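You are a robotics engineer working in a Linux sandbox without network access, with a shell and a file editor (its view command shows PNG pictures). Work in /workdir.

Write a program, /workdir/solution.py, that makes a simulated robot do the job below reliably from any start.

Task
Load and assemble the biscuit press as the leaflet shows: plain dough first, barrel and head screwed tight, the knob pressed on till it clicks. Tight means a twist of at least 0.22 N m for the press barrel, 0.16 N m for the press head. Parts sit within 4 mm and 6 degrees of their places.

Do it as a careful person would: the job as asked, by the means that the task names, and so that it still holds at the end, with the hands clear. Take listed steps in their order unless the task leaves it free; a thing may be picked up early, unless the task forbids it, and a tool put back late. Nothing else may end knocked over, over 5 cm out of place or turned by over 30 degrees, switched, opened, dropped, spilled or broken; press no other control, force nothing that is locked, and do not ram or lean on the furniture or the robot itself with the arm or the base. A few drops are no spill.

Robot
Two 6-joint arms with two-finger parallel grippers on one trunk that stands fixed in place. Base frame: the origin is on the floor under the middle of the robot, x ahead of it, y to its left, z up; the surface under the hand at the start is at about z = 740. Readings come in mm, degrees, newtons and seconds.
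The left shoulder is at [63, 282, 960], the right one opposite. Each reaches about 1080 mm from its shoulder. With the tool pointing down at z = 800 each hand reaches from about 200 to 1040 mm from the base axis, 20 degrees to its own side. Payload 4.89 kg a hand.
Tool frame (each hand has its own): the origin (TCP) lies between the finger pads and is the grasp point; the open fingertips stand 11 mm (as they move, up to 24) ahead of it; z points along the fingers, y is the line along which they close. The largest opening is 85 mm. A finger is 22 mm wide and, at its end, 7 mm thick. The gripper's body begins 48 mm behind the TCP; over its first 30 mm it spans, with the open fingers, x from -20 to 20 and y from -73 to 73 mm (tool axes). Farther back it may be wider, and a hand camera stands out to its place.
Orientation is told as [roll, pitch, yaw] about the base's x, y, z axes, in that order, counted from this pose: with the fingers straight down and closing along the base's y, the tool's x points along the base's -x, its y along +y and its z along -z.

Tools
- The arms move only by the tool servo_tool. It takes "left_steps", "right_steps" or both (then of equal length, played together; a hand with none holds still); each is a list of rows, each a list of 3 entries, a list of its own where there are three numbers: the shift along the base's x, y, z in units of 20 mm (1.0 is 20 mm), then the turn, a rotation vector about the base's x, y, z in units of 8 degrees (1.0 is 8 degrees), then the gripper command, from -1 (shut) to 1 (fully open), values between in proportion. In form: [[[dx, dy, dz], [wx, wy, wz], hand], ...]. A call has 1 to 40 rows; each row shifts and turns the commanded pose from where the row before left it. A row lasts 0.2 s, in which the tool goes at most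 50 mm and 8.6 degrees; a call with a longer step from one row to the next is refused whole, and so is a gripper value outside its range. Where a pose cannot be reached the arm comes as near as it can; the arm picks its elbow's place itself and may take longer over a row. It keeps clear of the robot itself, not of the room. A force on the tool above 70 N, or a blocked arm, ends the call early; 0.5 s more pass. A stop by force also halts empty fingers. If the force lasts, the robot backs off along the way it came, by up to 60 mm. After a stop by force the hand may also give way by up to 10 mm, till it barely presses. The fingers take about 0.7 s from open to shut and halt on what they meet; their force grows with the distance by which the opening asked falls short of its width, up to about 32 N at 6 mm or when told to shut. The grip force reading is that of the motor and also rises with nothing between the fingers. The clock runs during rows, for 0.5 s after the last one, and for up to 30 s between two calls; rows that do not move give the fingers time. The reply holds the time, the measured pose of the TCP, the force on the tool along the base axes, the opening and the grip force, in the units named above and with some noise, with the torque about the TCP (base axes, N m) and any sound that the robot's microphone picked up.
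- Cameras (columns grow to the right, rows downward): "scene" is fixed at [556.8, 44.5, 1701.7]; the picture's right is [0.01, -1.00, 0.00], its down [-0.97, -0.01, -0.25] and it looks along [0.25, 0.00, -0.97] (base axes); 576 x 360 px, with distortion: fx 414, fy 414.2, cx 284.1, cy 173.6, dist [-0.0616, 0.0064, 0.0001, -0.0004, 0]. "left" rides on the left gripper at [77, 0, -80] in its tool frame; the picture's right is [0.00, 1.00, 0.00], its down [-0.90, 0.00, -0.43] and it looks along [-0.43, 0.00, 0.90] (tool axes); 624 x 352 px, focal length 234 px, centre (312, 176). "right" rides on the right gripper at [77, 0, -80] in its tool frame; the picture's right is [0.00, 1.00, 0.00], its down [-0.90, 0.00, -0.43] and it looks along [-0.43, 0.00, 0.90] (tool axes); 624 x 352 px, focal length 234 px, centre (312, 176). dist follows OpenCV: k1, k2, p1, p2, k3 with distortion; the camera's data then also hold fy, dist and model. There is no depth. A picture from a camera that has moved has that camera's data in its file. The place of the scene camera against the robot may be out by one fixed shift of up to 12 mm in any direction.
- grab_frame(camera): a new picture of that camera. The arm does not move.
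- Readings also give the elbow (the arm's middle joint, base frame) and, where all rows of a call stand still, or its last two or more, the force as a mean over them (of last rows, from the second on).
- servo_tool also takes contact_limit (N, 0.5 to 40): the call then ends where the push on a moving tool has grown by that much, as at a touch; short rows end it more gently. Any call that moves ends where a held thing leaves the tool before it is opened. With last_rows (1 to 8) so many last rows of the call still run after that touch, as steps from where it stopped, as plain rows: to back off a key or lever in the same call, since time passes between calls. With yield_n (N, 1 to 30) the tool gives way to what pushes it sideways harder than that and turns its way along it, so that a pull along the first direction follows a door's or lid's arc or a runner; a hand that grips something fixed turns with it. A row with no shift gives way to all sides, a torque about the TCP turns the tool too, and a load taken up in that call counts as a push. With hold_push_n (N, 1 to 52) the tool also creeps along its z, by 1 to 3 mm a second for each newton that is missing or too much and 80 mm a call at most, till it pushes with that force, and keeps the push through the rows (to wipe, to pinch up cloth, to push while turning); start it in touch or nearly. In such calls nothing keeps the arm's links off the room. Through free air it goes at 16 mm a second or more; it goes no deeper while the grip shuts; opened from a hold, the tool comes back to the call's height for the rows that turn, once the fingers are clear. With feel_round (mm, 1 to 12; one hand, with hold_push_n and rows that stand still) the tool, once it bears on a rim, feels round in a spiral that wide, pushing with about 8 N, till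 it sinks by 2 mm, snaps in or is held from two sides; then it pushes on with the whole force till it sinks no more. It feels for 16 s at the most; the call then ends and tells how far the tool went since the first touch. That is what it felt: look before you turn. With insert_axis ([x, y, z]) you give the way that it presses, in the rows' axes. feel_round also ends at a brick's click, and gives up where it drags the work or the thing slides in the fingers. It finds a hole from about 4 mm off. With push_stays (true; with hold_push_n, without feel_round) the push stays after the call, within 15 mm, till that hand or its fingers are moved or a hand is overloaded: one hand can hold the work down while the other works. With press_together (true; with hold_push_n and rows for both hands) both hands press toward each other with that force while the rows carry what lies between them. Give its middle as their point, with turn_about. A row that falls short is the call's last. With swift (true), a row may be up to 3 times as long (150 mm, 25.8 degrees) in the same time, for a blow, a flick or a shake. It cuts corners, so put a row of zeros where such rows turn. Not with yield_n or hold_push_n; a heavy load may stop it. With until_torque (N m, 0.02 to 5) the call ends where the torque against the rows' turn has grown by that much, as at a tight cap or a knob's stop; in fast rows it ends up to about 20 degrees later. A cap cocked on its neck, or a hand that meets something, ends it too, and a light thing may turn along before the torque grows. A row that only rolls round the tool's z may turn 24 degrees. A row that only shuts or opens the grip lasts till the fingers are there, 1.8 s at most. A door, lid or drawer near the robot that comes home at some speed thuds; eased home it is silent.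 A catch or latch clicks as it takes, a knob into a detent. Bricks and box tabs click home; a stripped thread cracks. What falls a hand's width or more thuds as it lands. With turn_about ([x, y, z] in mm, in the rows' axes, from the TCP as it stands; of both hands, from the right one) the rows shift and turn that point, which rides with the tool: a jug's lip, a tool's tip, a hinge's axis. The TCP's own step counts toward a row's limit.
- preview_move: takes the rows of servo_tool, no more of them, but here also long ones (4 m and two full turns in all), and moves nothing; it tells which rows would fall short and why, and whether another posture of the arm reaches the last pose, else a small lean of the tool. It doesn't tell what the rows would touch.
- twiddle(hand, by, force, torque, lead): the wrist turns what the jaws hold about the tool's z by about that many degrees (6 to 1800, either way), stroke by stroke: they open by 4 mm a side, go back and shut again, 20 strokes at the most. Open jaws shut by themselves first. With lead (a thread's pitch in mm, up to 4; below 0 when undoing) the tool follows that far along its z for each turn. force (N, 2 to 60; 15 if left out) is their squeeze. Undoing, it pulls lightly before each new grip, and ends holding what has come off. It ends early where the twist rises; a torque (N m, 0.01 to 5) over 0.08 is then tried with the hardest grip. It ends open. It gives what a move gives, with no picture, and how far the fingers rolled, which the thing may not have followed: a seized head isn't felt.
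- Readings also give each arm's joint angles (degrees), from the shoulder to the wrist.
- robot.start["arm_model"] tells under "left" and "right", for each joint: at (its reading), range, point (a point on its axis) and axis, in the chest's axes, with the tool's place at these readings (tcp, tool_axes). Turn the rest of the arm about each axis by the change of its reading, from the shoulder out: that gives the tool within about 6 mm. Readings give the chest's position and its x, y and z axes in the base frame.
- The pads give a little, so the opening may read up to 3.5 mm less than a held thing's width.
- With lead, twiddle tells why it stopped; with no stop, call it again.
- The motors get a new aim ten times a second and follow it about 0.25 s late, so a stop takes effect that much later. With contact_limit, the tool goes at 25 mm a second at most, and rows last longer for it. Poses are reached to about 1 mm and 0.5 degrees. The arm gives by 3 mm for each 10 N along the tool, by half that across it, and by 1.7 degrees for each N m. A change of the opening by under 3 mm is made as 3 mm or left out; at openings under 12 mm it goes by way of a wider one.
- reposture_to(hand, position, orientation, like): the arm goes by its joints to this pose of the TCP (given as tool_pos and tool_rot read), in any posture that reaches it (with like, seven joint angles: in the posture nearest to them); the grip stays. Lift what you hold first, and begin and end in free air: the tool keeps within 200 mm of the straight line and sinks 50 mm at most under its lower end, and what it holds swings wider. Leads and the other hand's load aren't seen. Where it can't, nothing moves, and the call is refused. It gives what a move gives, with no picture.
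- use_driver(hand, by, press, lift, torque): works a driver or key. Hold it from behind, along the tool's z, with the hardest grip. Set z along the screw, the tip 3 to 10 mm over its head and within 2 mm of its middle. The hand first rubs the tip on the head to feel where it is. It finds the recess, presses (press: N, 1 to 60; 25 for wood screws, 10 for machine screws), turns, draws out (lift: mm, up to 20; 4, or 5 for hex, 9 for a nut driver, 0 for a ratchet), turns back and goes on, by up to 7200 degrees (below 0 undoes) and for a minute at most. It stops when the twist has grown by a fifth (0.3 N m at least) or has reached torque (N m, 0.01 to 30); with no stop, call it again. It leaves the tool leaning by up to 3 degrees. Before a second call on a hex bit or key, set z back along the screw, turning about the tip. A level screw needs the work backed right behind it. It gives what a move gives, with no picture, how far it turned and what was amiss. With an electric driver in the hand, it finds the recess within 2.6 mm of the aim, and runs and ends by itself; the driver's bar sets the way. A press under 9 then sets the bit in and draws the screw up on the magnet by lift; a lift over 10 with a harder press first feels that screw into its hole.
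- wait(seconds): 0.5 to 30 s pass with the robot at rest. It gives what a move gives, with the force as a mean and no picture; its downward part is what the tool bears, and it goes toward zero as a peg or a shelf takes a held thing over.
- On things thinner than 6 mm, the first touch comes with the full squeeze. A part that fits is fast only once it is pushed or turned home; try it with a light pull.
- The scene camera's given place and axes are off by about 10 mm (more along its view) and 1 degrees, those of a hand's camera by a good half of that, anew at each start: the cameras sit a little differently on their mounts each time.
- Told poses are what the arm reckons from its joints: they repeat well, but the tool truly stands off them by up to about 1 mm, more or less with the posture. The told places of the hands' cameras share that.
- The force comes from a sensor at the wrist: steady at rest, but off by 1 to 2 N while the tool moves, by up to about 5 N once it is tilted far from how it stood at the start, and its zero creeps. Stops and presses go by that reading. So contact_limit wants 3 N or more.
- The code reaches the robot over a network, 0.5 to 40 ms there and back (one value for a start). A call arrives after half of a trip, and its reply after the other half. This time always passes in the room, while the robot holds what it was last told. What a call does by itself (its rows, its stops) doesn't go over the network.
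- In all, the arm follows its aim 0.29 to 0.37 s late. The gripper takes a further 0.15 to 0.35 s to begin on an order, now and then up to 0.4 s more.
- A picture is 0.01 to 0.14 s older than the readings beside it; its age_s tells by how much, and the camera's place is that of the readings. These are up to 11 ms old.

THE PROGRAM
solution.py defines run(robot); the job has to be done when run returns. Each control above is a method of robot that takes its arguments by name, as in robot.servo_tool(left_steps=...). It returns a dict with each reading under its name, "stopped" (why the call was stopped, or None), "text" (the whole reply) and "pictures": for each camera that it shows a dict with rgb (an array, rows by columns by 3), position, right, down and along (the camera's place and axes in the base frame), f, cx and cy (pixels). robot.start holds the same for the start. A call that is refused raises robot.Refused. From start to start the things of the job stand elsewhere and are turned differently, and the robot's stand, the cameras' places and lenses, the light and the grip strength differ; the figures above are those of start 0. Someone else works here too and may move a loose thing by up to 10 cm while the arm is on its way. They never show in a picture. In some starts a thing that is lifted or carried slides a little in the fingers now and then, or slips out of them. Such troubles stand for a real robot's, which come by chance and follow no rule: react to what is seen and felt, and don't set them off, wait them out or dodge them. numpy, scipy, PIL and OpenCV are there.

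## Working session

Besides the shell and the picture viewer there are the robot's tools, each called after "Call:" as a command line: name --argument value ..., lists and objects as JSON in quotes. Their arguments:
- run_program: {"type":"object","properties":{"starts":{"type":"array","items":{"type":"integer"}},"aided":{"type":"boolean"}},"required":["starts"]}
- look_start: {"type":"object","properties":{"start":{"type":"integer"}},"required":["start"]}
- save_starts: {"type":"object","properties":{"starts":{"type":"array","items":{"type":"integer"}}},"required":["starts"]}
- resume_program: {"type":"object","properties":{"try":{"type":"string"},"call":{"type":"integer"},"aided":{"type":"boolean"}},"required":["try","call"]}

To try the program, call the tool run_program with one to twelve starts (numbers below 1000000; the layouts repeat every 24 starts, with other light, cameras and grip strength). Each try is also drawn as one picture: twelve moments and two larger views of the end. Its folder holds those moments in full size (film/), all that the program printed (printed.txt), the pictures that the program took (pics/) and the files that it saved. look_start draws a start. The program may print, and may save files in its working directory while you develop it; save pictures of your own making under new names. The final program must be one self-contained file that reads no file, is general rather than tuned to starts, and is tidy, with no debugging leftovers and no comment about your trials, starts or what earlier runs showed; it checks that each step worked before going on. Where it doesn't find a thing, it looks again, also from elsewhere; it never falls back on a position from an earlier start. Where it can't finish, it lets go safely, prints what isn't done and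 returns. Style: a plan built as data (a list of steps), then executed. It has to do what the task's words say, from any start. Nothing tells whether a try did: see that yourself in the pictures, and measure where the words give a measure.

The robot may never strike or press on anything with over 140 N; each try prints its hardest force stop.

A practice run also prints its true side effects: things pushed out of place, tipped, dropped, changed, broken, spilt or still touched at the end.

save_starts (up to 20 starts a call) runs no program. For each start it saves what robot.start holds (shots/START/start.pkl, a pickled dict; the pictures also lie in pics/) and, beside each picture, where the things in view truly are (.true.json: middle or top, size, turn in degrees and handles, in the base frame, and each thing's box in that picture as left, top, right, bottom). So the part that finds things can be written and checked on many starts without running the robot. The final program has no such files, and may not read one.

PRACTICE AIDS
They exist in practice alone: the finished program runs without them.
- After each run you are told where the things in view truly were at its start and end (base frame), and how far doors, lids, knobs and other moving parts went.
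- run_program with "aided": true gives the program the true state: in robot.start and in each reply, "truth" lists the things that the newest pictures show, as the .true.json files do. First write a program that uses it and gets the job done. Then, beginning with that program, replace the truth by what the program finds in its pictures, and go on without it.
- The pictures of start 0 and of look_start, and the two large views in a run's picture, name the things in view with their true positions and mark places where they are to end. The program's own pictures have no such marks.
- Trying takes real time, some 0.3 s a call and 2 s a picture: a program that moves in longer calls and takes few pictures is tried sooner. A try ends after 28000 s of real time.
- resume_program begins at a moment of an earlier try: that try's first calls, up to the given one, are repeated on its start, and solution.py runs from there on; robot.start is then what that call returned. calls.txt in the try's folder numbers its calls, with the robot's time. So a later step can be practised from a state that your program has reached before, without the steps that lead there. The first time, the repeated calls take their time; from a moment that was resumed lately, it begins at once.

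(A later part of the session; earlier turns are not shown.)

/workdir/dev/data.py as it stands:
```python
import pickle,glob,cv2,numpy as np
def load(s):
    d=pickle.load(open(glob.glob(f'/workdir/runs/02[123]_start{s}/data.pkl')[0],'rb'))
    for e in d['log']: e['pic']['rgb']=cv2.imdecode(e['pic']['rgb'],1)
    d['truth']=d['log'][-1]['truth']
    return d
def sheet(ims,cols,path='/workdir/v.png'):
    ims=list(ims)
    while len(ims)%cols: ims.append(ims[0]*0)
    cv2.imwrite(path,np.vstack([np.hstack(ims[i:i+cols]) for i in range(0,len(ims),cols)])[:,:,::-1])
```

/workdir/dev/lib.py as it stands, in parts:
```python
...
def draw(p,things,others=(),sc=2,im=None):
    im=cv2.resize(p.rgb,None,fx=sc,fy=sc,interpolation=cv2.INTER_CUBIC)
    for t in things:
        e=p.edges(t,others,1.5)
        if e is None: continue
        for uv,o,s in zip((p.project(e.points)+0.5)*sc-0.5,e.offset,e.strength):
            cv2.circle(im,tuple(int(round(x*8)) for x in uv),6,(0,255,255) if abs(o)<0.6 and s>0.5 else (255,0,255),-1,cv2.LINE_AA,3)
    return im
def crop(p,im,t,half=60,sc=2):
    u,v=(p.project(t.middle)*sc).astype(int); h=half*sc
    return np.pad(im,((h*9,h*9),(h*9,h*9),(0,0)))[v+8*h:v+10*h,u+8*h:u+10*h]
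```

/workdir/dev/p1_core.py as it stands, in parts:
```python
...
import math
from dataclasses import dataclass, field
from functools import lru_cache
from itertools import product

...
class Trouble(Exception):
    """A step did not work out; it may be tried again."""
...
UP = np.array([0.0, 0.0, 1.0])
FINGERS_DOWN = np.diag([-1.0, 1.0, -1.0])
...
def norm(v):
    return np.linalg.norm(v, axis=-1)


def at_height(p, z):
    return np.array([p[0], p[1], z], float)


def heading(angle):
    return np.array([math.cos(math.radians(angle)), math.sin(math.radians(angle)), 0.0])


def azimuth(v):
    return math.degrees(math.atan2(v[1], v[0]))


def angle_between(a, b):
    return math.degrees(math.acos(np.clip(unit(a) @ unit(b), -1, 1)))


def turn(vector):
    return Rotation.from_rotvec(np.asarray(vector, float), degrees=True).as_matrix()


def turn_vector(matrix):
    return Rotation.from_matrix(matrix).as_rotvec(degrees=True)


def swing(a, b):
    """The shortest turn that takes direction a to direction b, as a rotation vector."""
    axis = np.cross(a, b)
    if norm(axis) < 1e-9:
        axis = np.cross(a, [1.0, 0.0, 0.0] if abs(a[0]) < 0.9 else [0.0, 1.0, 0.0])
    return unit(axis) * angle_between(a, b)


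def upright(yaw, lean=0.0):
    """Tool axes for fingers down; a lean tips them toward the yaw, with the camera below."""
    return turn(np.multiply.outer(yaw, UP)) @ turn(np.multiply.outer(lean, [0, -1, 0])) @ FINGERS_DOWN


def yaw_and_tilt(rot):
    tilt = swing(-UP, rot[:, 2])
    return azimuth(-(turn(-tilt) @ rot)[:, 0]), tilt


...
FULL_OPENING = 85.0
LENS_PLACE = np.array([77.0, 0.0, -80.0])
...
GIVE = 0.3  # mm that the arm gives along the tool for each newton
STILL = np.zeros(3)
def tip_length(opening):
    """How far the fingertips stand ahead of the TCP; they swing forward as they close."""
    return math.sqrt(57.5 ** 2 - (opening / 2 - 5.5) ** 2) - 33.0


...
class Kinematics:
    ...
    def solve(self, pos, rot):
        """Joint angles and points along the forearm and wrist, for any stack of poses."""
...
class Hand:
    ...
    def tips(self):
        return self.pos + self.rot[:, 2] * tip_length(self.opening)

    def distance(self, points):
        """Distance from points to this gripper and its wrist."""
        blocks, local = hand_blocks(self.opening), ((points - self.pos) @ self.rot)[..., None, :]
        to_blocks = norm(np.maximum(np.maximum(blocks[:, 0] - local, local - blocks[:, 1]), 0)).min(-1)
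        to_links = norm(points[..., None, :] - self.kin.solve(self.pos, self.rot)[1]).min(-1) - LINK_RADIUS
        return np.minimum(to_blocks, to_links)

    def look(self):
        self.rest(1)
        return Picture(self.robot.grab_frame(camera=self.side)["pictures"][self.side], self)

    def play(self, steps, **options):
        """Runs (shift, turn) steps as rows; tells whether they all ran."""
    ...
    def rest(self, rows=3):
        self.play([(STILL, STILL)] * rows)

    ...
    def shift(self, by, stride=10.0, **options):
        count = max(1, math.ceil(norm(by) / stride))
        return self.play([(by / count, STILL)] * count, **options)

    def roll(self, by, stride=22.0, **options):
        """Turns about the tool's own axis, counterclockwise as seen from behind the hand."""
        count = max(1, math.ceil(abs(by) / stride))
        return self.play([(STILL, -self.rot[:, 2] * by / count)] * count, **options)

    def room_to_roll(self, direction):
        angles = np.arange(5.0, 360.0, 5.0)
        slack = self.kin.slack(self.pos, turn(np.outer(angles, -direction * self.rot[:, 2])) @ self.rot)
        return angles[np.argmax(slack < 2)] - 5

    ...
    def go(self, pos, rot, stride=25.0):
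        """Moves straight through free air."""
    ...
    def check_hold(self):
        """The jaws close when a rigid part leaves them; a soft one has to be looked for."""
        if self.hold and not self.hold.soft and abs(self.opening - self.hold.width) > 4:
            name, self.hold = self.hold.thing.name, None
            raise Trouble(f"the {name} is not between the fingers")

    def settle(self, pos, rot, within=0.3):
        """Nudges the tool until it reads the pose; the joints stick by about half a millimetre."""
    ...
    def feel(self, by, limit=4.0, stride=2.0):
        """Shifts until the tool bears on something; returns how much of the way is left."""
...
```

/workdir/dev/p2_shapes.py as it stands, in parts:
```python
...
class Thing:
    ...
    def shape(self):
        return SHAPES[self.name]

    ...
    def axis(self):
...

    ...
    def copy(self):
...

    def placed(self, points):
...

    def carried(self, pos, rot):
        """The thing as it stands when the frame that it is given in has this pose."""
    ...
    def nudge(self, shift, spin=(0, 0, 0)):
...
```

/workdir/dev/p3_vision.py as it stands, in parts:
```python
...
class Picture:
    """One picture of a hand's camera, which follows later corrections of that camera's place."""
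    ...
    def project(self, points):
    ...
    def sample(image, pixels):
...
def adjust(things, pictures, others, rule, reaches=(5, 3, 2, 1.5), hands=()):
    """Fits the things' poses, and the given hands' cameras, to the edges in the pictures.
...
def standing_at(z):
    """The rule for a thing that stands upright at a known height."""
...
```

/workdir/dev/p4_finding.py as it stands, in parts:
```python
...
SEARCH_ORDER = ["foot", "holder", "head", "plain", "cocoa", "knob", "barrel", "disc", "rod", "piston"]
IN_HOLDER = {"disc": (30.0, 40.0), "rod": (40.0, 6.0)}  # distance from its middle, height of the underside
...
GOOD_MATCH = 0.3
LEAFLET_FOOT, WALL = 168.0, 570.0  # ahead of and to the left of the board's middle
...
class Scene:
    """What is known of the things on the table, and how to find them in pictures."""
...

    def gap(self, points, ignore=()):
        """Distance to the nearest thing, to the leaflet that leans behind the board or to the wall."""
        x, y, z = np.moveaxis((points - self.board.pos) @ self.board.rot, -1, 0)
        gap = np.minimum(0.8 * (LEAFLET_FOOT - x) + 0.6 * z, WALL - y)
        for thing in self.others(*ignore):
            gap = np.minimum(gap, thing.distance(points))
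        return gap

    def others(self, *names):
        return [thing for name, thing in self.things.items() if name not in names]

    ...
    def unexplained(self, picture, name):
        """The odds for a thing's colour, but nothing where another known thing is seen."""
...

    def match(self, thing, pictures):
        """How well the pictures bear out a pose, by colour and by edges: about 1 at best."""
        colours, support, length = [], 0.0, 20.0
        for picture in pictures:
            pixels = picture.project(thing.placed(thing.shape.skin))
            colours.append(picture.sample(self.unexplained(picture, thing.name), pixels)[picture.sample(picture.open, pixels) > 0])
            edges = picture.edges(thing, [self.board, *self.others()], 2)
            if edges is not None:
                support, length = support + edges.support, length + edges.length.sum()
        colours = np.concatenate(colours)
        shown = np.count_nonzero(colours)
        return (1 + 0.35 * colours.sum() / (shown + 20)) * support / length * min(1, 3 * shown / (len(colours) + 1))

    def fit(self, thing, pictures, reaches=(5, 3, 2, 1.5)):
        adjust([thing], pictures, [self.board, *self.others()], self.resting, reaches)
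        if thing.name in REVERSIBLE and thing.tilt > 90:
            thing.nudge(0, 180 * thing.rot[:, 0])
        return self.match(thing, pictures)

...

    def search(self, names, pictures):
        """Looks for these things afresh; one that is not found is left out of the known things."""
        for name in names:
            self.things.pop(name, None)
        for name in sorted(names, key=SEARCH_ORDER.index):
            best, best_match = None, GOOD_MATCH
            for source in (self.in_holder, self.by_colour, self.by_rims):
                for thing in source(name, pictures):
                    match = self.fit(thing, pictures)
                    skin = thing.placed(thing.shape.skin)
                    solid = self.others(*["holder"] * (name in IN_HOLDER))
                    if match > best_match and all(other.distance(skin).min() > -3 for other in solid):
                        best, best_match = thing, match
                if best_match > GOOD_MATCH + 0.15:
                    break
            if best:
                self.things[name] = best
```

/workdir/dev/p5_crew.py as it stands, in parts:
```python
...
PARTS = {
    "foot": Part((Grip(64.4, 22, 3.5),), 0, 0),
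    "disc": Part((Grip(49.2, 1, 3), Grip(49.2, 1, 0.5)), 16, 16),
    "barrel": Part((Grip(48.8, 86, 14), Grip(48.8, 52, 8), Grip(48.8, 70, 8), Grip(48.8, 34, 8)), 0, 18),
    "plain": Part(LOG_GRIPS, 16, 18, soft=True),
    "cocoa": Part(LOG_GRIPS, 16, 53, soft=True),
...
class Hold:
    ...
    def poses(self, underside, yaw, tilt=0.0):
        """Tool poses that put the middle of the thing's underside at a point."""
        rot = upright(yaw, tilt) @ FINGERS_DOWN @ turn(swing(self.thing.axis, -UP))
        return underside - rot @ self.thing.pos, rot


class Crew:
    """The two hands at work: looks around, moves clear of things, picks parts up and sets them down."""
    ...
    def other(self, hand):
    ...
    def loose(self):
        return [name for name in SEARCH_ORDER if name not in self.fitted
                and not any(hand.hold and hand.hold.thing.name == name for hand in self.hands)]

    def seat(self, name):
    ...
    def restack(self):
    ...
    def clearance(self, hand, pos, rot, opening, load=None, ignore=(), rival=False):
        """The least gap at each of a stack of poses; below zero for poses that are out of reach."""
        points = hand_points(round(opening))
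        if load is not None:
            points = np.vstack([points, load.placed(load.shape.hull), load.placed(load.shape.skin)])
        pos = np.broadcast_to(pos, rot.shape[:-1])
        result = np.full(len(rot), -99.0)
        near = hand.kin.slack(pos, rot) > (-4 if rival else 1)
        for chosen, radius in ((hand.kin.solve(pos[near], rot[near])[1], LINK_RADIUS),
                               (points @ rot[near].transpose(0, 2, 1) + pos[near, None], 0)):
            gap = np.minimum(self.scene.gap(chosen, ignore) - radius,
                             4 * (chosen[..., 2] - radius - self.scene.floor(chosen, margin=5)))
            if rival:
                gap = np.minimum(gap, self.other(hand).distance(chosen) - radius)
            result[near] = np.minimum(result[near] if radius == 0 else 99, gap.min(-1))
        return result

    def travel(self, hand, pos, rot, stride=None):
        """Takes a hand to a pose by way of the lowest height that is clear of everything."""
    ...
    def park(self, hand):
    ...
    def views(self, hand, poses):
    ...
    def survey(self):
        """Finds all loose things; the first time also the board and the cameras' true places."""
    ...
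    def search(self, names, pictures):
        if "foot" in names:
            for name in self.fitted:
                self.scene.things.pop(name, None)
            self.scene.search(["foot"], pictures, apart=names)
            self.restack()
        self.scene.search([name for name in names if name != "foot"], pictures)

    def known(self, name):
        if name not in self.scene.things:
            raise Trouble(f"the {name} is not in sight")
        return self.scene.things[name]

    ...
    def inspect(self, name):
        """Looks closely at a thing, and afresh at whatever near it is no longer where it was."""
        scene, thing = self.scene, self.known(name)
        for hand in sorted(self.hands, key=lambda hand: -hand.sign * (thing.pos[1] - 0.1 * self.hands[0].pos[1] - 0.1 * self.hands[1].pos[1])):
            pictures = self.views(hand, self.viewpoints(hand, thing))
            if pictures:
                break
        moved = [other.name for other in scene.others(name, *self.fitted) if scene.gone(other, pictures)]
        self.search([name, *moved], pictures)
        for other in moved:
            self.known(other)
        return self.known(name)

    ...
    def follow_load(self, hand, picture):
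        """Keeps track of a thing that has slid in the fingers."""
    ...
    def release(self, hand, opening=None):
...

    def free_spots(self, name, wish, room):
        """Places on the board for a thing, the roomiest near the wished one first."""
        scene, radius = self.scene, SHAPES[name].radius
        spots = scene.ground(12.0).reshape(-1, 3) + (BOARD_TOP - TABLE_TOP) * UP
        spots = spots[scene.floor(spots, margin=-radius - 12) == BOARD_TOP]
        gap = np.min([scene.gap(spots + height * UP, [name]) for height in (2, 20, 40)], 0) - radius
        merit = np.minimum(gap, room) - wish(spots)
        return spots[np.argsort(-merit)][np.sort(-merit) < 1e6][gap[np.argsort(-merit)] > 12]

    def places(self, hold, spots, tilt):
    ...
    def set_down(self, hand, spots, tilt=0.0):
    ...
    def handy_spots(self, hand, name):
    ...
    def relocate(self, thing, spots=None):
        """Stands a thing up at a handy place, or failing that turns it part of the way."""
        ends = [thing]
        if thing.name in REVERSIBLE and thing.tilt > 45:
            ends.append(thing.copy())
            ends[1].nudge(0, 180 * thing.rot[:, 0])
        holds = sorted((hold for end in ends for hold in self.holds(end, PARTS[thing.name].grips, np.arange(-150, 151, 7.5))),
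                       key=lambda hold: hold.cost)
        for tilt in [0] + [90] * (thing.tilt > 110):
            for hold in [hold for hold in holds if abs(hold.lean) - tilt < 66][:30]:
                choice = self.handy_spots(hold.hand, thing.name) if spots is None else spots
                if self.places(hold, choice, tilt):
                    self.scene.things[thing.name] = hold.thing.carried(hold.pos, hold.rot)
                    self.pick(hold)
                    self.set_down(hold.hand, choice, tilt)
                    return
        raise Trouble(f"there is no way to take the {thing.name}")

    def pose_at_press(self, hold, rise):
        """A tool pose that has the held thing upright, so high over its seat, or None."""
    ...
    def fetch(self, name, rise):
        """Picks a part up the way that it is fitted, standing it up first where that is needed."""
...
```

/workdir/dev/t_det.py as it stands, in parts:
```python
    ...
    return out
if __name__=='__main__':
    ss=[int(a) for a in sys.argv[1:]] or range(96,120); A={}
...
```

```bash
cd /workdir/dev; python - <<'E'
s=open('p5_crew.py').read()
s=s.replace("rot = upright(yaw, tilt) @ FINGERS_DOWN @ turn(","rot = upright(yaw, tilt) @ turn(")
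old=s[s.index('        if "foot" in names:'):s.index('    def known(')]
s=s.replace(old,'''        for name in [*names, *self.fitted * ("foot" in names)]:
            self.scene.things.pop(name, None)
        for name in sorted(names, key=SEARCH_ORDER.index):
            self.scene.search(name, pictures)
            self.restack()

''')
s=s.replace("key=lambda hand: -hand.sign * (thing.pos[1] - 0.1 * self.hands[0].pos[1] - 0.1 * self.hands[1].pos[1]))","key=lambda hand: norm(thing.pos - hand.kin.base) + 0.1 * norm(thing.pos - hand.pos))")
s=s.replace('''        merit = np.minimum(gap, room) - wish(spots)
        return spots[np.argsort(-merit)][np.sort(-merit) < 1e6][gap[np.argsort(-merit)] > 12]
''','''        order = np.argsort(penalty(spots) - np.minimum(gap, room))
        return spots[order[gap[order] > 12]]
''').replace('def free_spots(self, name, wish, room):','def free_spots(self, name, penalty, room):').replace('the roomiest near the wished one first','the best first: by the room around it, less a penalty')
s=s.replace("np.arange(-150, 151, 7.5)","np.arange(-135, 136, 15)")
s=s.replace('''        moved = [other.name for other in scene.others(name, *self.fitted) if scene.gone(other, pictures)]''','''        moved = [other.name for other in scene.others(name, *self.fitted) if scene.colour(other, pictures) < -0.3]''')
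s=s.replace("scene.gap(spots + height * UP, [name])","scene.gap(spots + height * UP, [name], radius + room)").replace("self.scene.gap(chosen, ignore) - radius","self.scene.gap(chosen, ignore, radius + 30) - radius")
s=s.replace('''        return [name for name in SEARCH_ORDER if name not in self.fitted
''','''        return [name for name in SEARCH_ORDER if name not in self.fitted
''')
open('p5_crew.py','w').write(s)

s=open('p4_finding.py').read()
old=s[s.index('    def gap('):s.index('    def others(')]
s=s.replace(old,'''    def gap(self, points, ignore, most):
        """Distance to the nearest thing, to the leaflet that leans behind the board or to the wall."""
        x, y, z = np.moveaxis((points - self.board.pos) @ self.board.rot, -1, 0)
        gap = np.minimum(np.minimum(0.8 * (LEAFLET_FOOT - x) + 0.6 * z, WALL - y), most)
        for thing in self.others(*ignore):
            (x0, y0, z0), reach = (thing.middle - self.board.pos) @ self.board.rot, thing.shape.extent + most
            near = (z < z0 + reach) & (np.abs(y - y0) < reach) & (np.abs(x - x0) < reach)
            gap[near] = np.minimum(gap[near], thing.distance(points[near]))
        return gap

''')
old=s[s.index('    def match('):s.index('    def fit(')]
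s=s.replace(old,'''    def colour(self, thing, pictures):
        """The mean odds of the thing's colour where it should show; nothing where it is hidden."""
        odds = np.concatenate([[]] + [picture.sample(self.unexplained(picture, thing.name), pixels)[picture.sample(picture.open, pixels) > 0]
                                      for picture in pictures for pixels in [picture.project(thing.placed(thing.shape.skin))]])
        self.shown = np.count_nonzero(odds) / (len(odds) + 1)
        return odds.sum() / (np.count_nonzero(odds) + 30)

    def match(self, thing, pictures):
        """How well the pictures bear out a pose, by edges and by colour: about 1 at best."""
        found = [edges for picture in pictures for edges in [picture.edges(thing, [self.board, *self.others()], 2)] if edges]
        outline = sum(edges.support for edges in found) / (sum(edges.length.sum() for edges in found) + 20)
        return outline * (1 + 0.35 * self.colour(thing, pictures)) * min(1, 3 * self.shown)

''')
old=s[s.index('    def search('):]
s=s.replace(old,'''    def search(self, name, pictures):
        """Looks for a thing that is not among the known ones, and adds it if it is found."""
        best, best_match = None, GOOD_MATCH
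        solid = self.others(*["holder"] * (name in IN_HOLDER))
        for source in (self.in_holder, self.by_colour, self.by_rims):
            for thing in source(name, pictures):
                match = self.fit(thing, pictures)
                if match > best_match and all(other.distance(thing.placed(thing.shape.skin)).min() > -3 for other in solid):
                    best, best_match = thing, match
            if best_match > GOOD_MATCH + 0.15:
                break
        if best:
            self.things[name] = best
''')
open('p4_finding.py','w').write(s)
E
cat > p6_steps.py <<'E'


# --------------------------------------------------------------------------------- the assembly

STANDOFF = 110.0  # from where a steadying hand comes in
THREAD_LENGTH = 7.5
SCREW_PUSH = 12.0


def rim_height(crew):
    """The height of the top of what is built so far."""
    return max(thing.pos[2] + thing.shape.height for thing in crew.scene.others() if thing.name in ("foot", *crew.fitted))


def sight_press(crew, picture):
    """Corrects the place of the press by its topmost part."""
    scene = crew.scene
    top = max((crew.known(name) for name in ("foot", *crew.fitted)), key=lambda thing: thing.pos[2] + thing.shape.height).copy()
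    load = [hand.hold.thing.carried(hand.pos, hand.rot) for hand in crew.hands if hand.hold]
    before = top.pos.copy()
    adjust([top], [picture], [*scene.others(), *load], only_shifted, (6, 4, 2, 1.5))
    edges = picture.edges(top, [*scene.others(), *load], 2)
    if edges is None or edges.support < 0.25 * edges.length.sum():
        raise Trouble("the press is no longer where it was seen")
    scene.things["foot"].nudge(top.pos - before)
    crew.restack()


def look_into_press(crew, hand):
    """A picture from straight over the press, with the hand beside it."""
    lens = at_height(crew.known("foot").pos, rim_height(crew) + 135)
    rot = upright(np.arange(-180, 180, 15))
    pos = lens - rot @ (LENS_PLACE + [-8, 0, 0])
    load = hand.hold.thing if hand.hold else None
    if load:
        pos[:, 2] = max(pos[0, 2], hand.pos[2] - 20)
    gap = crew.clearance(hand, pos, rot, hand.opening, load)
    best = np.argmax(np.minimum(gap, 20) - 0.05 * norm(turn_vector(rot @ hand.rot.T)))
    crew.travel(hand, pos[best], rot[best])
    picture = hand.look()
    sight_press(crew, picture)
    return picture


def bring_over(crew, hand, gap=4.0):
    """Brings the held part upright just over the top of the press, by sight."""
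    hold = hand.hold
    drop = rim_height(crew) - crew.seat(hold.thing.name)[2]
    place = crew.pose_at_press(hold, drop + 30)
    if place is None:
        raise Trouble(f"the {hold.thing.name} cannot be brought to the press")
    crew.travel(hand, *place)
    picture = hand.look()
    crew.follow_load(hand, picture)
    sight_press(crew, picture)
    yaw = azimuth(-(place[1] @ turn(swing(hold.thing.axis, -UP)).T)[:, 0])
    hand.settle(*hold.poses(crew.seat(hold.thing.name) + (drop + gap) * UP, yaw))


def underside(hand):
    return hand.hold.thing.carried(hand.pos, hand.rot).pos[2]


def lower_in(crew, hand, depth, slack):
    """Lowers the held part until its underside is so deep under the press's top, trying a little aside if it is caught."""
    goal, centre, rot = rim_height(crew) - depth, hand.pos.copy(), hand.rot
    for aside in [STILL] + [0.8 * heading(angle) for angle in (0, 120, 240)] + [1.5 * heading(angle) for angle in (60, 180, 300)]:
        if aside.any():
            hand.shift((centre[2] - hand.pos[2]) * UP)
            hand.settle(centre + aside, rot)
        if hand.feel((goal - underside(hand)) * UP, limit=3) < slack:
            return
    hand.shift((centre[2] + 15 - hand.pos[2]) * UP)
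    raise Trouble(f"the {hand.hold.thing.name} does not go in")


def leave(crew, hand, opening=None):
    """Lets go of a part in the press and lifts the hand off it."""
    crew.fitted.append(hand.hold.thing.name)
    crew.release(hand, opening)
    crew.restack()
    hand.go(hand.pos + 45 * UP, hand.rot, stride=12)


def touch_top(crew, hand, name, aside=STILL):
    """How far a fitted part stands above its seat, as felt with the shut fingertips."""
    thing = crew.known(name)
    top = thing.pos + thing.shape.height * UP + aside
    hand.grip(0)
    over = at_height(top, rim_height(crew) + 22) - tip_length(0) * hand.rot[:, 2]
    crew.travel(hand, over, hand.rot)
    hand.feel((top[2] - 4 - hand.tips[2]) * UP, limit=3)
    high = hand.tips[2] - top[2] - 11 * abs(hand.rot[2, 0])
    hand.go(over + 15 * UP, hand.rot)
    return high


def steadying_pose(crew, point, width, hands, ignore):
    """A hand, and a nearly level pose of it, that grips the press at a point of its axis."""
    yaw, lean = np.array(list(product(range(-180, 180, 5), (-75, -82)))).T
    rot = upright(yaw + 180, lean)
    pos = point - (tip_length(width) - 9) * rot[:, :, 2]
    merits = []
    for hand in hands:
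        way = [pos - share * STANDOFF * rot[:, :, 2] for share in (0, 0.25, 0.5, 0.75, 1)]
        gap = np.min([crew.clearance(hand, p, rot, min(width + 30, FULL_OPENING), ignore=ignore) for p in way], 0)
        slack = np.min([hand.kin.slack(p, rot) for p in way], 0)
        merits.append(np.where(gap > 3, np.minimum(gap, 15) + np.minimum(slack, 12) - 0.1 * lean, -99))
    which, best = np.unravel_index(np.argmax(merits), np.shape(merits))
    if merits[which][best] < 0:
        raise Trouble("no hand can get at the press to steady it")
    return hands[which], pos[best], rot[best]


@contextmanager
def steadied(crew, hand, pos, rot, width):
    """Holds the press from the side with this hand while the block runs."""
    hand.asked = min(width + 30, FULL_OPENING)
    crew.travel(hand, pos - STANDOFF * rot[:, 2], rot)
    try:
        hand.go(pos - 45 * rot[:, 2], rot, stride=15)
        if hand.feel(pos - hand.pos, limit=5, stride=4) > 3:
            raise Trouble("the steadying hand met something")
        hand.settle(pos, rot)
        idle = hand.force
        hand.grip(0)
        if abs(hand.opening - width) > 4:
            raise Trouble("the steadying hand has not got the press")
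        hand.rest()
        hand.shift(rot[:, 1] * np.clip(GIVE * (hand.force - idle) @ rot[:, 1], -2, 2))
        yield
    finally:
        hand.grip(width + 30)
        hand.go(pos - STANDOFF * rot[:, 2], rot, stride=15)


def set_up(crew, name):
    """Stands the foot where both hands can work on it, and sharpens both cameras' places on it."""
    def awkward(spots):
        rot = upright(np.arange(-180, 180, 30))
        slack = np.min([hand.kin.slack(at_height(STILL, 1030) + spots[:, None] * [1, 1, 0], rot).max(1) for hand in crew.hands], 0)
        return 5 * np.maximum(12 - slack, 0) + 0.1 * np.abs(spots[:, 1]) + 0.05 * norm(spots - foot.pos)

    for _ in range(3):
        foot = crew.inspect(name)
        spots = crew.free_spots(name, awkward, 60)
        if foot.tilt < 3 and foot.pos[2] > BOARD_TOP - 2 and norm(spots[:6] - foot.pos).min() < 15:
            break
        crew.relocate(foot, spots[:20:2])
    else:
        raise Trouble("the foot does not stay where it is put")
    for hand in sorted(crew.hands, key=lambda hand: norm(hand.pos - foot.pos)):
        yaws = np.array([-120, -40, 40, 120]) + 15 * hand.sign
        pictures = crew.views(hand, [(foot.pos + height * UP - aside * rot[:, 0], rot) for rot in upright(yaws)
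                                     for height, aside in ((90, 0), (110, 60))])
        if crew.scene.fit(foot, pictures) < GOOD_MATCH:
            raise Trouble("the foot is no longer where it was seen")
        adjust([foot], pictures, crew.scene.others(), standing_at(BOARD_TOP), (3, 2, 1.5, 1.5), [hand])


def lay_in(crew, name):
    """Lets the disc fall into the foot from just over the rim, and feels that it lies flat."""
    if name not in crew.fitted:
        hand = crew.fetch(name, 14)
        bring_over(crew, hand, gap=8)
        hand.feel((rim_height(crew) - 2 - hand.tips[2]) * UP, limit=3)
        leave(crew, hand)
    hand = nearest_hand(crew)
    for aside in [STILL] + [9 * heading(angle) for angle in (0, 90, 180, 270)] + [STILL]:
        high = touch_top(crew, hand, name, aside)
        if high < -2.5:
            crew.fitted.remove(name)
            raise Trouble("the disc is not in the foot")
        if high < 1.5 and not aside.any():
            return
    raise Trouble("the disc does not lie flat")


def nearest_hand(crew):
    """The hand that is at the press; with none there, one is brought over it."""
    foot = crew.known("foot")
    hand = min(crew.hands, key=lambda hand: norm(hand.pos - foot.pos))
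    crew.park(crew.other(hand))
    if norm((hand.pos - foot.pos)[:2]) > 20:
        look_into_press(crew, hand)
    return hand


def fill_in(crew, name):
    """Lowers a log of dough into the barrel, lets it slide down, and looks that it is there."""
    if name not in crew.fitted:
        hand = crew.fetch(name, 85)
        bring_over(crew, hand)
        lower_in(crew, hand, depth=hand.tips[2] - underside(hand) - 4, slack=5)
        leave(crew, hand)
    hand = nearest_hand(crew)
    picture, log = look_into_press(crew, hand), crew.known(name)
    face = log.pos + log.shape.height * UP + [radius * heading(angle) for radius in (4, 8, 12) for angle in range(0, 360, 30)]
    if picture.sample(crew.scene.odds(picture, log.shape.colour), picture.project(face)).mean() < 0:
        crew.fitted.remove(name)
        raise Trouble(f"the {name} dough is not to be seen in the barrel")


def sink_in(crew, name):
    """Lets the piston slide down the barrel, and feels that it rests on both logs."""
    if name not in crew.fitted:
        hand = crew.fetch(name, 5)
        bring_over(crew, hand)
        lower_in(crew, hand, depth=11, slack=4)
        leave(crew, hand, opening=30)
    high = touch_top(crew, nearest_hand(crew), name)
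    if high < -3:
        crew.fitted.remove(name)
    if abs(high) > 3:
        raise Trouble(f"the piston stands {high:+.0f} mm off its place")


def stick_in(crew, name):
    """Lowers the rod through the head until it rests in the piston."""
    hand = crew.fetch(name, 10)
    bring_over(crew, hand)
    lower_in(crew, hand, depth=rim_height(crew) - crew.seat(name)[2] + 1, slack=4)
    leave(crew, hand)
    look_into_press(crew, hand)


def screw_on(crew, name):
    """Sets a threaded part on and runs it down in strokes until it seats."""
    hand = crew.fetch(name, THREAD_LENGTH)
    bring_over(crew, hand)
    hold = hand.hold
    if norm(hold.thing.pos[:2]) > 1.5 or hold.thing.tilt < 177:
        raise Trouble(f"the {name} sits askew in the fingers")
    centre = crew.seat(name)
    hand.roll(hand.room_to_roll(1))
    hand.settle(at_height(centre - hand.rot @ hold.thing.pos, hand.pos[2]), upright(yaw_and_tilt(hand.rot)[0]))
    hand.feel(-20 * UP, limit=4)
    sunk = turned = 0.0
    while turned < 5 * 360:
        hand.play([(STILL, STILL)] * 4, hold_push_n=SCREW_PUSH)
        height, stroke = hand.pos[2], min(hand.room_to_roll(-1), 320)
        seated = not hand.roll(-stroke, stride=10, hold_push_n=SCREW_PUSH, until_torque=0.1)
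        sunk, turned = sunk + height - hand.pos[2], turned + stroke
        hand.check_hold()
        if not seated:
            hand.shift(GIVE * SCREW_PUSH * UP)
        if seated or (turned > 600 and sunk < 1):
            break
        hand.grip(hold.opening)
        hand.roll(hand.room_to_roll(1))
        hand.grip(0)
    if sunk < THREAD_LENGTH - 2.5:
        unscrew(hand, turned)
        raise Trouble(f"the {name} has not run down its thread")
    crew.scene.things["foot"].pos[:2] = hand.pos[:2]
    leave(crew, hand)


def unscrew(hand, angle):
    """Backs a part out of a thread that it has not taken well, and lifts it off."""
    while angle > 0:
        hand.grip(hand.hold.opening)
        hand.roll(-hand.room_to_roll(-1))
        hand.grip(0)
        stroke = hand.room_to_roll(1)
        hand.roll(stroke, stride=10)
        hand.shift(1.5 * UP)
        angle -= stroke
    hand.shift(30 * UP)


def twist(hand, tight):
    """Turns in small steps until the twist is well over what counts as tight; returns the most reached."""
    idle, most, idle_steps = hand.torque[2], 0.0, 0
    for _ in range(int(hand.room_to_roll(-1) / 2)):
        hand.play([(STILL, -(2 if most < 0.6 * tight else 1) * UP)] + [(STILL, STILL)] * 2)
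        now = hand.torque[2] - idle
        most, idle_steps = max(most, now), (idle_steps + 1) * (now < most + 0.02)
        if most > 1.7 * tight or (most > 1.25 * tight and idle_steps > 8):
            break
    return most


def tighten(crew, name, tight, against, height, width, lift):
    """Turns a part tight while the other hand holds the part that it is screwed to."""
    grip, press = PARTS[name].grips[0], ["foot", *crew.fitted]
    point = lambda: crew.seat(against) + (height + lift) * UP
    helper, _, side_rot = steadying_pose(crew, point(), width, sorted(crew.hands, key=lambda hand: -norm(hand.pos - point())), press)
    driver = crew.other(helper)
    crew.park(helper)
    rot = upright(azimuth(side_rot[:, 2]) + 190)
    place = lambda: crew.seat(name) + (grip.height - grip.depth + tip_length(grip.width)) * UP
    driver.asked = grip.width + 16
    crew.travel(driver, place() + 60 * UP, rot)
    sight_press(crew, driver.look())
    if driver.feel(place() - driver.pos, limit=5, stride=4) > 3:
        raise Trouble(f"the fingers met something at the {name}")
    driver.settle(place(), rot)
    driver.grip(0)
    try:
        if abs(driver.opening - grip.width) > 4:
            raise Trouble(f"the {name} is not between the fingers")
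        driver.shift(lift * UP, stride=8)
        helper, pos, side_rot = steadying_pose(crew, point(), width, [helper], press)
        with steadied(crew, helper, pos, side_rot, width):
            driver.rest()
            reached = twist(driver, tight)
    finally:
        if lift:
            driver.feel(-(lift + 4) * UP, limit=4, stride=3)
        driver.grip(grip.width + 16)
        driver.go(driver.pos + 60 * UP, driver.rot, stride=15)
    crew.park(helper)
    if reached < 1.25 * tight:
        raise Trouble(f"the {name} took only {reached:.2f} N m")
    print(f"{name} tightened with {reached:.2f} N m")


def snap_on(crew, name):
    """Sets the knob on the rod; the other hand then pushes the rod up into it, which spares the dough."""
    hand = crew.fetch(name, 10)
    helper = crew.other(hand)
    _, _, side_rot = steadying_pose(crew, crew.seat("rod") + 62 * UP, 10, [helper], ["foot", *crew.fitted])
    bring_over(crew, hand)
    rot = upright(azimuth(side_rot[:, 2]) + 180) @ turn(swing(hand.hold.thing.axis, -UP))
    hand.go(hand.pos + 10 * UP, hand.rot)
    hand.settle(crew.seat(name) + 17 * UP - rot @ hand.hold.thing.pos, rot)
    lower_in(crew, hand, depth=10, slack=4)
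    _, pos, side_rot = steadying_pose(crew, crew.seat("rod") + 62 * UP, 10, [helper], ["foot", *crew.fitted])
    with steadied(crew, helper, pos, side_rot, 10):
        helper.sounds.clear()
        risen = 0
        while risen < 26 and not any("snap" in sound or "click" in sound for sound in helper.sounds):
            helper.shift(2 * UP)
            risen += 2
        clicked = risen < 26
        helper.shift(2 * UP)
        helper.shift(-(risen - 3) * UP, stride=3)
    if not clicked:
        raise Trouble("the knob did not click")
    leave(crew, hand)


@dataclass(frozen=True)
class Step:
    words: str
    action: Callable
    part: str
    details: dict = field(default_factory=dict)


PLAN = [
    Step("stand the foot within reach", set_up, "foot"),
    Step("lay the disc in the foot", lay_in, "disc"),
    Step("screw the barrel on", screw_on, "barrel"),
    Step("tighten the barrel", tighten, "barrel", dict(tight=0.22, against="foot", height=25, width=64.4, lift=50)),
    Step("load the plain dough", fill_in, "plain"),
    Step("load the cocoa dough", fill_in, "cocoa"),
    Step("put the piston in", sink_in, "piston"),
    Step("screw the head on", screw_on, "head"),
    Step("tighten the head", tighten, "head", dict(tight=0.16, against="barrel", height=60, width=48.8, lift=0)),
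    Step("put the rod in", stick_in, "rod"),
    Step("press the knob on", snap_on, "knob"),
]
ATTEMPTS = 5


def free_hands(crew):
    """Sets down whatever is held and draws both hands back."""
    for hand in sorted(crew.hands, key=lambda hand: -hand.pos[2]):
        try:
            hand.go(hand.pos + 25 * UP, hand.rot, stride=8)
            if hand.hold:
                crew.set_down(hand, crew.handy_spots(hand, hand.hold.thing.name))
        except Trouble as trouble:
            print(f"while drawing back: {trouble}")
        if not hand.hold:
            hand.grip(max(hand.asked, hand.opening + 10))


def carry_out(crew, step):
    for attempt in range(ATTEMPTS):
        try:
            if attempt or crew.scene is None:
                crew.survey()
            step.action(crew, step.part, **step.details)
            return True
        except (Trouble, crew.robot.Refused) as trouble:
            print(f"{step.words}: {trouble}")
            free_hands(crew)
    return False


def run(robot):
    crew = Crew(robot)
    todo = list(PLAN)
    while todo and carry_out(crew, todo[0]):
        print(f"done: {todo.pop(0).words}")
    for step in todo:
        print(f"NOT DONE: {step.words}")
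    for hand in sorted(crew.hands, key=lambda hand: -hand.pos[2]):
        crew.park(hand)
E
sed -i 's/^from dataclasses import/from contextlib import contextmanager\nfrom dataclasses import/; s/^from itertools import product/from itertools import product\nfrom typing import Callable/' p1_core.py
cat > x_debug.py <<'E'


# ================================================================== DEBUG HARNESS (not in the final file)
import pickle, time, traceback
NAMES={'foot':'biscuit press foot','disc':'star disc','plain':'plain dough log','cocoa':'cocoa dough log','piston':'press piston','rod':'press rod','barrel':'press barrel','head':'press head','knob':'press knob','holder':'beech holder'}
D=dict(T={},t=0,n=0,pics=[],crew=None,last={})
LOG=open('log.txt','w')
def log(*a):
    LOG.write(f"[{D['n']} t{D['t']:.0f}] "+' '.join(str(np.round(x,2).tolist()) if isinstance(x,(np.ndarray,float)) else str(x) for x in a)+'\n'); LOG.flush()
class Spy:
    def __init__(s,r): s.r=r; s.start=r.start; s.Refused=r.Refused; s.see(r.start)
    def see(s,rep):
        t=rep.get('truth') or []
        if isinstance(t,dict): t=t.get('things',t)
        D['last']={o['name']:o for o in t}
        for o in t:
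            old=D['T'].get(o['name']); c=D['crew']
            held=[NAMES[h.hold.thing.name] for h in c.hands if h.hold] if c else []
            if old and o['name'] not in held and norm(np.subtract(old['centre'],o['centre']))>4 and 'door' not in o['name']: log('  truth moved',o['name'],old['centre'],o['centre'],o.get('tilt'))
            D['T'][o['name']]=o
    def servo_tool(s,**k):
        rep=s.r.servo_tool(**k); D['n']+=1; D['t']=rep['time_s']; side='left' if 'left_steps' in k else 'right'
        ex=[l for l in rep['text'].splitlines() if l.startswith('heard')]
        rows=k[side+'_steps']; opts={a:b for a,b in k.items() if 'steps' not in a}
        if rep.get('stopped') or ex or opts or D.get('verbose'): log('   ',side[0],len(rows),np.sum([r[0] for r in rows],0)*20,opts,rep[side+'_tool_pos'],'F',rep[side+'_contact_force'],'T',rep[side+'_torque'][2],'w',rep[side+'_gripper_width'],rep[side+'_grasp_force'],(rep.get('stopped') or '')[8:75],ex)
        return rep
    def grab_frame(s,**k):
        rep=s.r.grab_frame(**k); D['n']+=1; s.see(rep); return rep
def err(t):
    o=D['T'].get(NAMES[t.name])
    return '?' if not o else f"err {np.round(t.middle-o['centre'],1).tolist()} tilt {t.tilt:.1f}/{o['tilt']}"
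def wrap(owner,name,after=None,before=None):
    f=owner[name] if isinstance(owner,dict) else getattr(owner,name)
    def g(*a,**k):
        b=before(*a,**k) if before else None
        r=f(*a,**k)
        if after: after(r,b,*a,**k)
        return r
    if isinstance(owner,dict): owner[name]=g
    else: setattr(owner,name,g)
def keep(p,b,hand):
    c=D['crew']; p.k=len(D['pics'])
    D['pics'].append(dict(n=D['n'],side=hand.side,rgb=cv2.imencode('.png',np.ascontiguousarray(p.rgb))[1],f=p.focal,cx=p.centre[0]+.5,cy=p.centre[1]+.5,axes=p.told_axes,pos=hand.pos,opening=hand.opening,lens_axes=hand.lens_axes,fix=hand.lens_fix,truth=dict(D['T']),
      things={k:(t.pos.copy(),t.rot.copy()) for k,t in c.scene.things.items()} if c.scene else {},board=(c.scene.board.pos,c.scene.board.rot) if c.scene else None,white=dict(c.scene.white) if c.scene else None,hold=hand.hold and (hand.hold.thing.name,hand.hold.thing.pos.copy(),hand.hold.thing.rot.copy())))
wrap(Hand,'look',keep)
wrap(Crew,'__init__',lambda r,b,c,robot:D.update(crew=c))
def searched(r,b,sc,name,pics):
    t=sc.things.get(name); log('search',name,[p.k for p in pics][:1],len(pics),'MISSING' if t is None else f'{np.round(t.middle).tolist()} {err(t)} m={sc.match(t,pics):.2f}',f'{time.process_time()-b:.1f}s')
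wrap(Scene,'search',searched,lambda *a:time.process_time())
wrap(Crew,'pick',lambda r,b,c,h:log('picked w',h.hand.opening,'in hand',h.thing.pos,h.thing.axis),lambda c,h:log('pick',h.thing.name,h.hand.side,h.pos,'yaw',round(yaw_and_tilt(h.rot)[0]),'slant',round(norm(yaw_and_tilt(h.rot)[1])),'lean',h.lean,'open',h.opening,'cost',h.cost))
def sol(r,b,c,hand,p):
    h=hand.hold.thing; o=D['last'].get(NAMES[h.name]); w=h.carried(p.tool_pos,p.tool_rot)
    log('  load',h.name,'pic',p.k,'seen-exp',r.middle-h.middle,swing(h.axis,r.axis),'true-exp',None if not o else (o['centre']-w.middle)@p.tool_rot,o and o['tilt'],'col',float(c.scene.colour(r.carried(p.tool_pos,p.tool_rot),[p])))
wrap(Crew,'sight_of_load',sol)
wrap(Crew,'set_down',lambda r,b,c,h,*a:log('set down',b,c.scene.things[b].pos,c.scene.things[b].tilt),lambda c,h,*a:h.hold.thing.name)
G=globals()
wrap(G,'sight_press',lambda r,b,c,p:log('  press pic',p.k,p.hand.side[0],c.scene.things['foot'].pos[:2],'shift',(c.scene.things['foot'].pos-b)[:2],err(c.scene.things['foot'])),lambda c,p:c.scene.things['foot'].pos.copy())
wrap(G,'touch_top',lambda r,b,c,h,n,*a:log('touch',n,float(r)))
wrap(G,'steadying_pose',lambda r,b,*a:log('steady',r[0].side,r[1],round(azimuth(r[2][:,2])),round(angle_between(r[2][:,2],-UP)),r[0].kin.solve(r[1],r[2])[0].round()))
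wrap(G,'twist',lambda *a:D.update(verbose=False),lambda *a:D.update(verbose=True))
wrap(G,'carry_out',lambda r,b,c,s:(log('== end',s.words,r,f'cpu {time.process_time()-b:.0f}s',*[h.lens_fix for h in c.hands if s.part=='foot']),D.update(verbose=False)),lambda c,s:(D.update(verbose=s.part=='knob' and False),time.process_time())[1])
wrap(G,'free_hands',None,lambda c:log('!! TROUBLE',traceback.format_exc().strip().splitlines()[-1]))
wrap(Crew,'survey',None,lambda c:log('survey'))
_run=run
def run(robot):
    try: _run(Spy(robot))
    except Exception: log(traceback.format_exc()); print(traceback.format_exc()[-600:])
    finally: pickle.dump(D['pics'],open('pics.pkl','wb'))
E
cat > build.sh <<'E'
#!/bin/bash
cd /workdir/dev
if [ "$1" = final ]; then cat p[0-9]_*.py > ../solution.py; else cat p[0-9]_*.py x_debug.py $1 > ../solution.py; fi
python -m py_compile ../solution.py && wc -l ../solution.py
E
chmod +x build.sh; ./build.sh; python -m pyflakes ../solution.py 2>/dev/null | head
```

```text
1691 ../solution.py
```

Call:
run_program --starts '[0]' --aided true

```text
start 0: the program ran to its end; ended at 540 s after 356 calls; force stops 0; side effects: none; picture: runs/024_start0/film.png
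truly, at the start (base frame, mm): biscuit press foot middle [757.0, 8.0, 765.0], turned 174.0 degrees; star disc middle [859.0, 270.0, 793.0], turned -92.0 degrees; plain dough log middle [930.0, 83.0, 769.0], turned -39.0 degrees; cocoa dough log middle [675.0, -147.0, 769.0], turned -2.0 degrees; press piston middle [922.0, -167.0, 765.0], turned -106.0 degrees; press rod middle [857.0, 200.0, 813.0], turned -92.0 degrees; press barrel middle [761.0, 142.0, 776.0], turned 52.0 degrees; press head middle [892.0, -44.0, 765.0], turned -43.0 degrees; press knob middle [846.0, -151.0, 764.0], turned -56.0 degrees; beech holder middle [858.0, 240.0, 772.0], turned -92.0 degrees; green prep board middle [813.0, 81.0, 746.0], turned -92.0 degrees
truly, at the end (base frame, mm): biscuit press foot middle [757.0, 8.0, 765.0], turned 174.0 degrees; star disc middle [859.0, 270.0, 793.0], turned -92.0 degrees; plain dough log middle [930.0, 83.0, 769.0], turned -39.0 degrees; cocoa dough log middle [675.0, -147.0, 769.0], turned -2.0 degrees; press piston middle [922.0, -167.0, 765.0], turned -106.0 degrees; press rod middle [857.0, 200.0, 813.0], turned -92.0 degrees; press barrel middle [761.0, 142.0, 776.0], turned 52.0 degrees; press head middle [892.0, -44.0, 765.0], turned -43.0 degrees; press knob middle [846.0, -151.0, 764.0], turned -56.0 degrees; door middle [200.0, 722.0, 999.0], turned to 0.0 degrees (shut 0.0, open 100.0)
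truly, parts that move: door turns from 0 (shut) to 100 (open) degrees: 0 at the start, 0 to 0 on the way, 0 at the end
done: stand the foot within reach
lay the disc in the foot: the cocoa is not in sight
lay the disc in the foot: the cocoa is not in sight
lay the disc in the foot: the cocoa is not in sight
lay the disc in the foot: the cocoa is not in sight
lay the disc in the foot: the cocoa is not in sight
NOT DONE: lay the disc in the foot
NOT DONE: screw the barrel on
NOT DONE: tighten the barrel
NOT DONE: load the plain dough
NOT DONE: load the cocoa dough
NOT DONE: put the piston in
NOT DONE: screw the head on
NOT DONE: tighten the head
NOT DONE: put the rod in
NOT DONE: press the knob on
```

```bash
cd /workdir; head -42 runs/024_start0/log.txt | cut -c1-200; cat > dev/pics.py <<'E'
"""pics.py RUN k[:name] ... -> v.png with the believed edges drawn (name: crop around that thing)"""
from lib import *
import pickle
def load_run(run):
    return pickle.load(open(glob.glob(f'/workdir/runs/{run}*/pics.pkl')[0],'rb'))
def revive(e):
    h=types.SimpleNamespace(side=e['side'],pos=e['pos'],opening=e['opening'],lens_axes=e['lens_axes'],lens_fix=e['fix'])
    p=Picture(dict(rgb=cv2.imdecode(e['rgb'],1),f=e['f'],cx=e['cx'],cy=e['cy'],right=e['axes'][0],down=e['axes'][1],along=e['axes'][2]),h)
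    sc=Scene(Thing('board',*e['board'])); sc.white=e['white']; sc.things={k:Thing(k,*v) for k,v in e['things'].items()}
    held=e['hold'] and Thing(*e['hold']).carried(p.tool_pos,p.tool_rot)
    return p,sc,held
if __name__=='__main__':
    ims=[]; args=sys.argv[1:]
    for a in args:
        if '_' in a: P=load_run(a); continue
        k,*n=a.split(':'); p,sc,held=revive(P[int(k)]); T=sc.others()+([held] if held else [])
        if n:
            t=[t for t in T if t.name==n[0]][0]; im=crop(p,draw(p,T,T,2),t,int(n[1]) if len(n)>1 else 78,2); im=cv2.resize(im,(312,312))
        else: im=cv2.resize(draw(p,T,T,2),(624,352),interpolation=cv2.INTER_AREA)
        im=np.ascontiguousarray(im); cv2.putText(im,k,(4,14),0,0.5,(255,255,0)); ims.append(im)
    sheet(ims,4 if n else 2)
E
```

```text
[0 t0] survey
[42 t58] search foot [0] 10 [758.0, 8.0, 766.0] err [1.2, 0.1, 0.5] tilt 0.0/0 m=1.03 2.1s
[42 t58] search holder [0] 10 [858.0, 240.0, 767.0] err [0.3, -0.3, -5.0] tilt 0.0/0 m=0.72 0.3s
[42 t58] search head [0] 10 [893.0, -44.0, 765.0] err [1.1, 0.2, 0.0] tilt 0.0/0 m=0.74 1.1s
[42 t58] search plain [0] 10 [930.0, 84.0, 770.0] err [-0.3, 0.9, 0.5] tilt 0.0/0 m=1.06 0.5s
[42 t58] search cocoa [0] 10 [677.0, -146.0, 770.0] err [1.7, 0.7, 0.5] tilt 0.0/0 m=0.77 0.5s
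[42 t58] search knob [0] 10 [847.0, -150.0, 765.0] err [0.6, 0.6, 0.5] tilt 0.0/0 m=0.79 0.7s
[42 t58] search barrel [0] 10 [762.0, 142.0, 777.0] err [0.6, 0.4, 1.2] tilt 89.6/90 m=1.04 0.9s
[42 t58] search disc [0] 10 [859.0, 270.0, 793.0] err [0.5, -0.4, 0.0] tilt 0.0/0 m=0.90 0.2s
[42 t58] search rod [0] 10 [856.0, 200.0, 813.0] err [-0.7, -0.1, -0.0] tilt 0.6/0 m=0.50 0.3s
[42 t58] search piston [0] 10 [924.0, -167.0, 765.0] err [1.7, -0.2, 0.0] tilt 0.0/0 m=0.87 1.0s
[49 t78] search foot [10] 2 [758.0, 9.0, 766.0] err [1.0, 1.0, 0.5] tilt 0.0/0 m=0.76 0.3s
[49 t78] search cocoa [10] 2 [673.0, -169.0, 769.0] err [-2.1, -21.7, 0.5] tilt 0.0/0 m=0.34 0.4s
[114 t148] == end stand the foot within reach True cpu 13s [-6.05, 1.81, -7.06, -0.41, -0.02, 0.08] [0.17, 0.16, -1.2, 0.43, 0.2, -0.35]
[122 t166] search cocoa [28] 2 MISSING 0.5s
[122 t166] search disc [28] 2 [860.0, 269.0, 793.0] err [0.8, -0.9, 0.0] tilt 0.0/0 m=0.99 0.1s
[122 t166] !! TROUBLE <run_path>.Trouble: the cocoa is not in sight
[126 t171] survey
[169 t230] search foot [30] 10 [758.0, 8.0, 766.0] err [1.0, 0.3, 0.5] tilt 0.0/0 m=1.15 2.1s
[169 t230] search holder [30] 10 [858.0, 240.0, 767.0] err [0.2, -0.4, -5.0] tilt 0.0/0 m=0.86 0.4s
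[169 t230] search head [30] 10 [893.0, -44.0, 765.0] err [1.4, -0.1, 0.0] tilt 0.0/0 m=0.87 1.2s
[169 t230] search plain [30] 10 [930.0, 84.0, 770.0] err [0.0, 0.5, 0.5] tilt 0.0/0 m=1.26 0.6s
[169 t230] search cocoa [30] 10 [676.0, -146.0, 769.0] err [1.2, 0.5, 0.5] tilt 0.0/0 m=0.75 0.6s
[169 t230] search knob [30] 10 [846.0, -151.0, 765.0] err [0.4, 0.3, 0.5] tilt 0.0/0 m=0.86 0.8s
[169 t230] search barrel [30] 10 [761.0, 142.0, 777.0] err [0.4, 0.4, 0.7] tilt 89.8/90 m=1.08 1.0s
[169 t230] search disc [30] 10 [860.0, 270.0, 793.0] err [0.6, -0.3, 0.0] tilt 0.0/0 m=1.07 0.2s
[169 t230] search rod [30] 10 [857.0, 200.0, 813.0] err [0.3, 0.1, -0.0] tilt 0.6/0 m=0.61 0.3s
[169 t230] search piston [30] 10 [923.0, -167.0, 765.0] err [1.4, -0.4, 0.0] tilt 0.0/0 m=0.93 1.1s
[179 t256] search foot [40] 2 [756.0, 16.0, 766.0] err [-1.5, 7.6, 0.5] tilt 0.0/0 m=0.42 0.9s
[179 t256] search cocoa [40] 2 MISSING 0.5s
[179 t256] search disc [40] 2 [860.0, 269.0, 793.0] err [1.1, -0.6, 0.0] tilt 0.0/0 m=0.98 0.1s
[179 t256] !! TROUBLE <run_path>.Trouble: the cocoa is not in sight
[183 t263] survey
[225 t321] search foot [42] 10 [758.0, 8.0, 766.0] err [1.0, 0.3, 0.5] tilt 0.0/0 m=1.15 2.1s
[225 t321] search holder [42] 10 [858.0, 240.0, 767.0] err [0.2, -0.5, -5.0] tilt 0.0/0 m=0.83 0.4s
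[225 t321] search head [42] 10 [893.0, -44.0, 765.0] err [1.5, -0.0, 0.0] tilt 0.0/0 m=0.85 1.2s
[225 t321] search plain [42] 10 [930.0, 83.0, 770.0] err [0.1, 0.5, 0.5] tilt 0.0/0 m=1.25 0.6s
[225 t321] search cocoa [42] 10 [676.0, -147.0, 769.0] err [0.9, 0.4, 0.5] tilt 0.0/0 m=0.76 0.6s
[225 t321] search knob [42] 10 [846.0, -151.0, 765.0] err [0.2, 0.3, 0.5] tilt 0.0/0 m=0.85 0.8s
[225 t321] search barrel [42] 10 [762.0, 142.0, 777.0] err [0.6, 0.4, 0.9] tilt 89.8/90 m=1.07 1.0s
[225 t321] search disc [42] 10 [860.0, 270.0, 793.0] err [0.7, -0.4, 0.0] tilt 0.0/0 m=1.06 0.2s
[225 t321] search rod [42] 10 [857.0, 200.0, 813.0] err [0.4, 0.4, -0.0] tilt 1.1/0 m=0.60 0.3s
```

```bash
cd /workdir/dev; python pics.py 024_ 10 11 28 29 40 41
```

```text
(no output)
```

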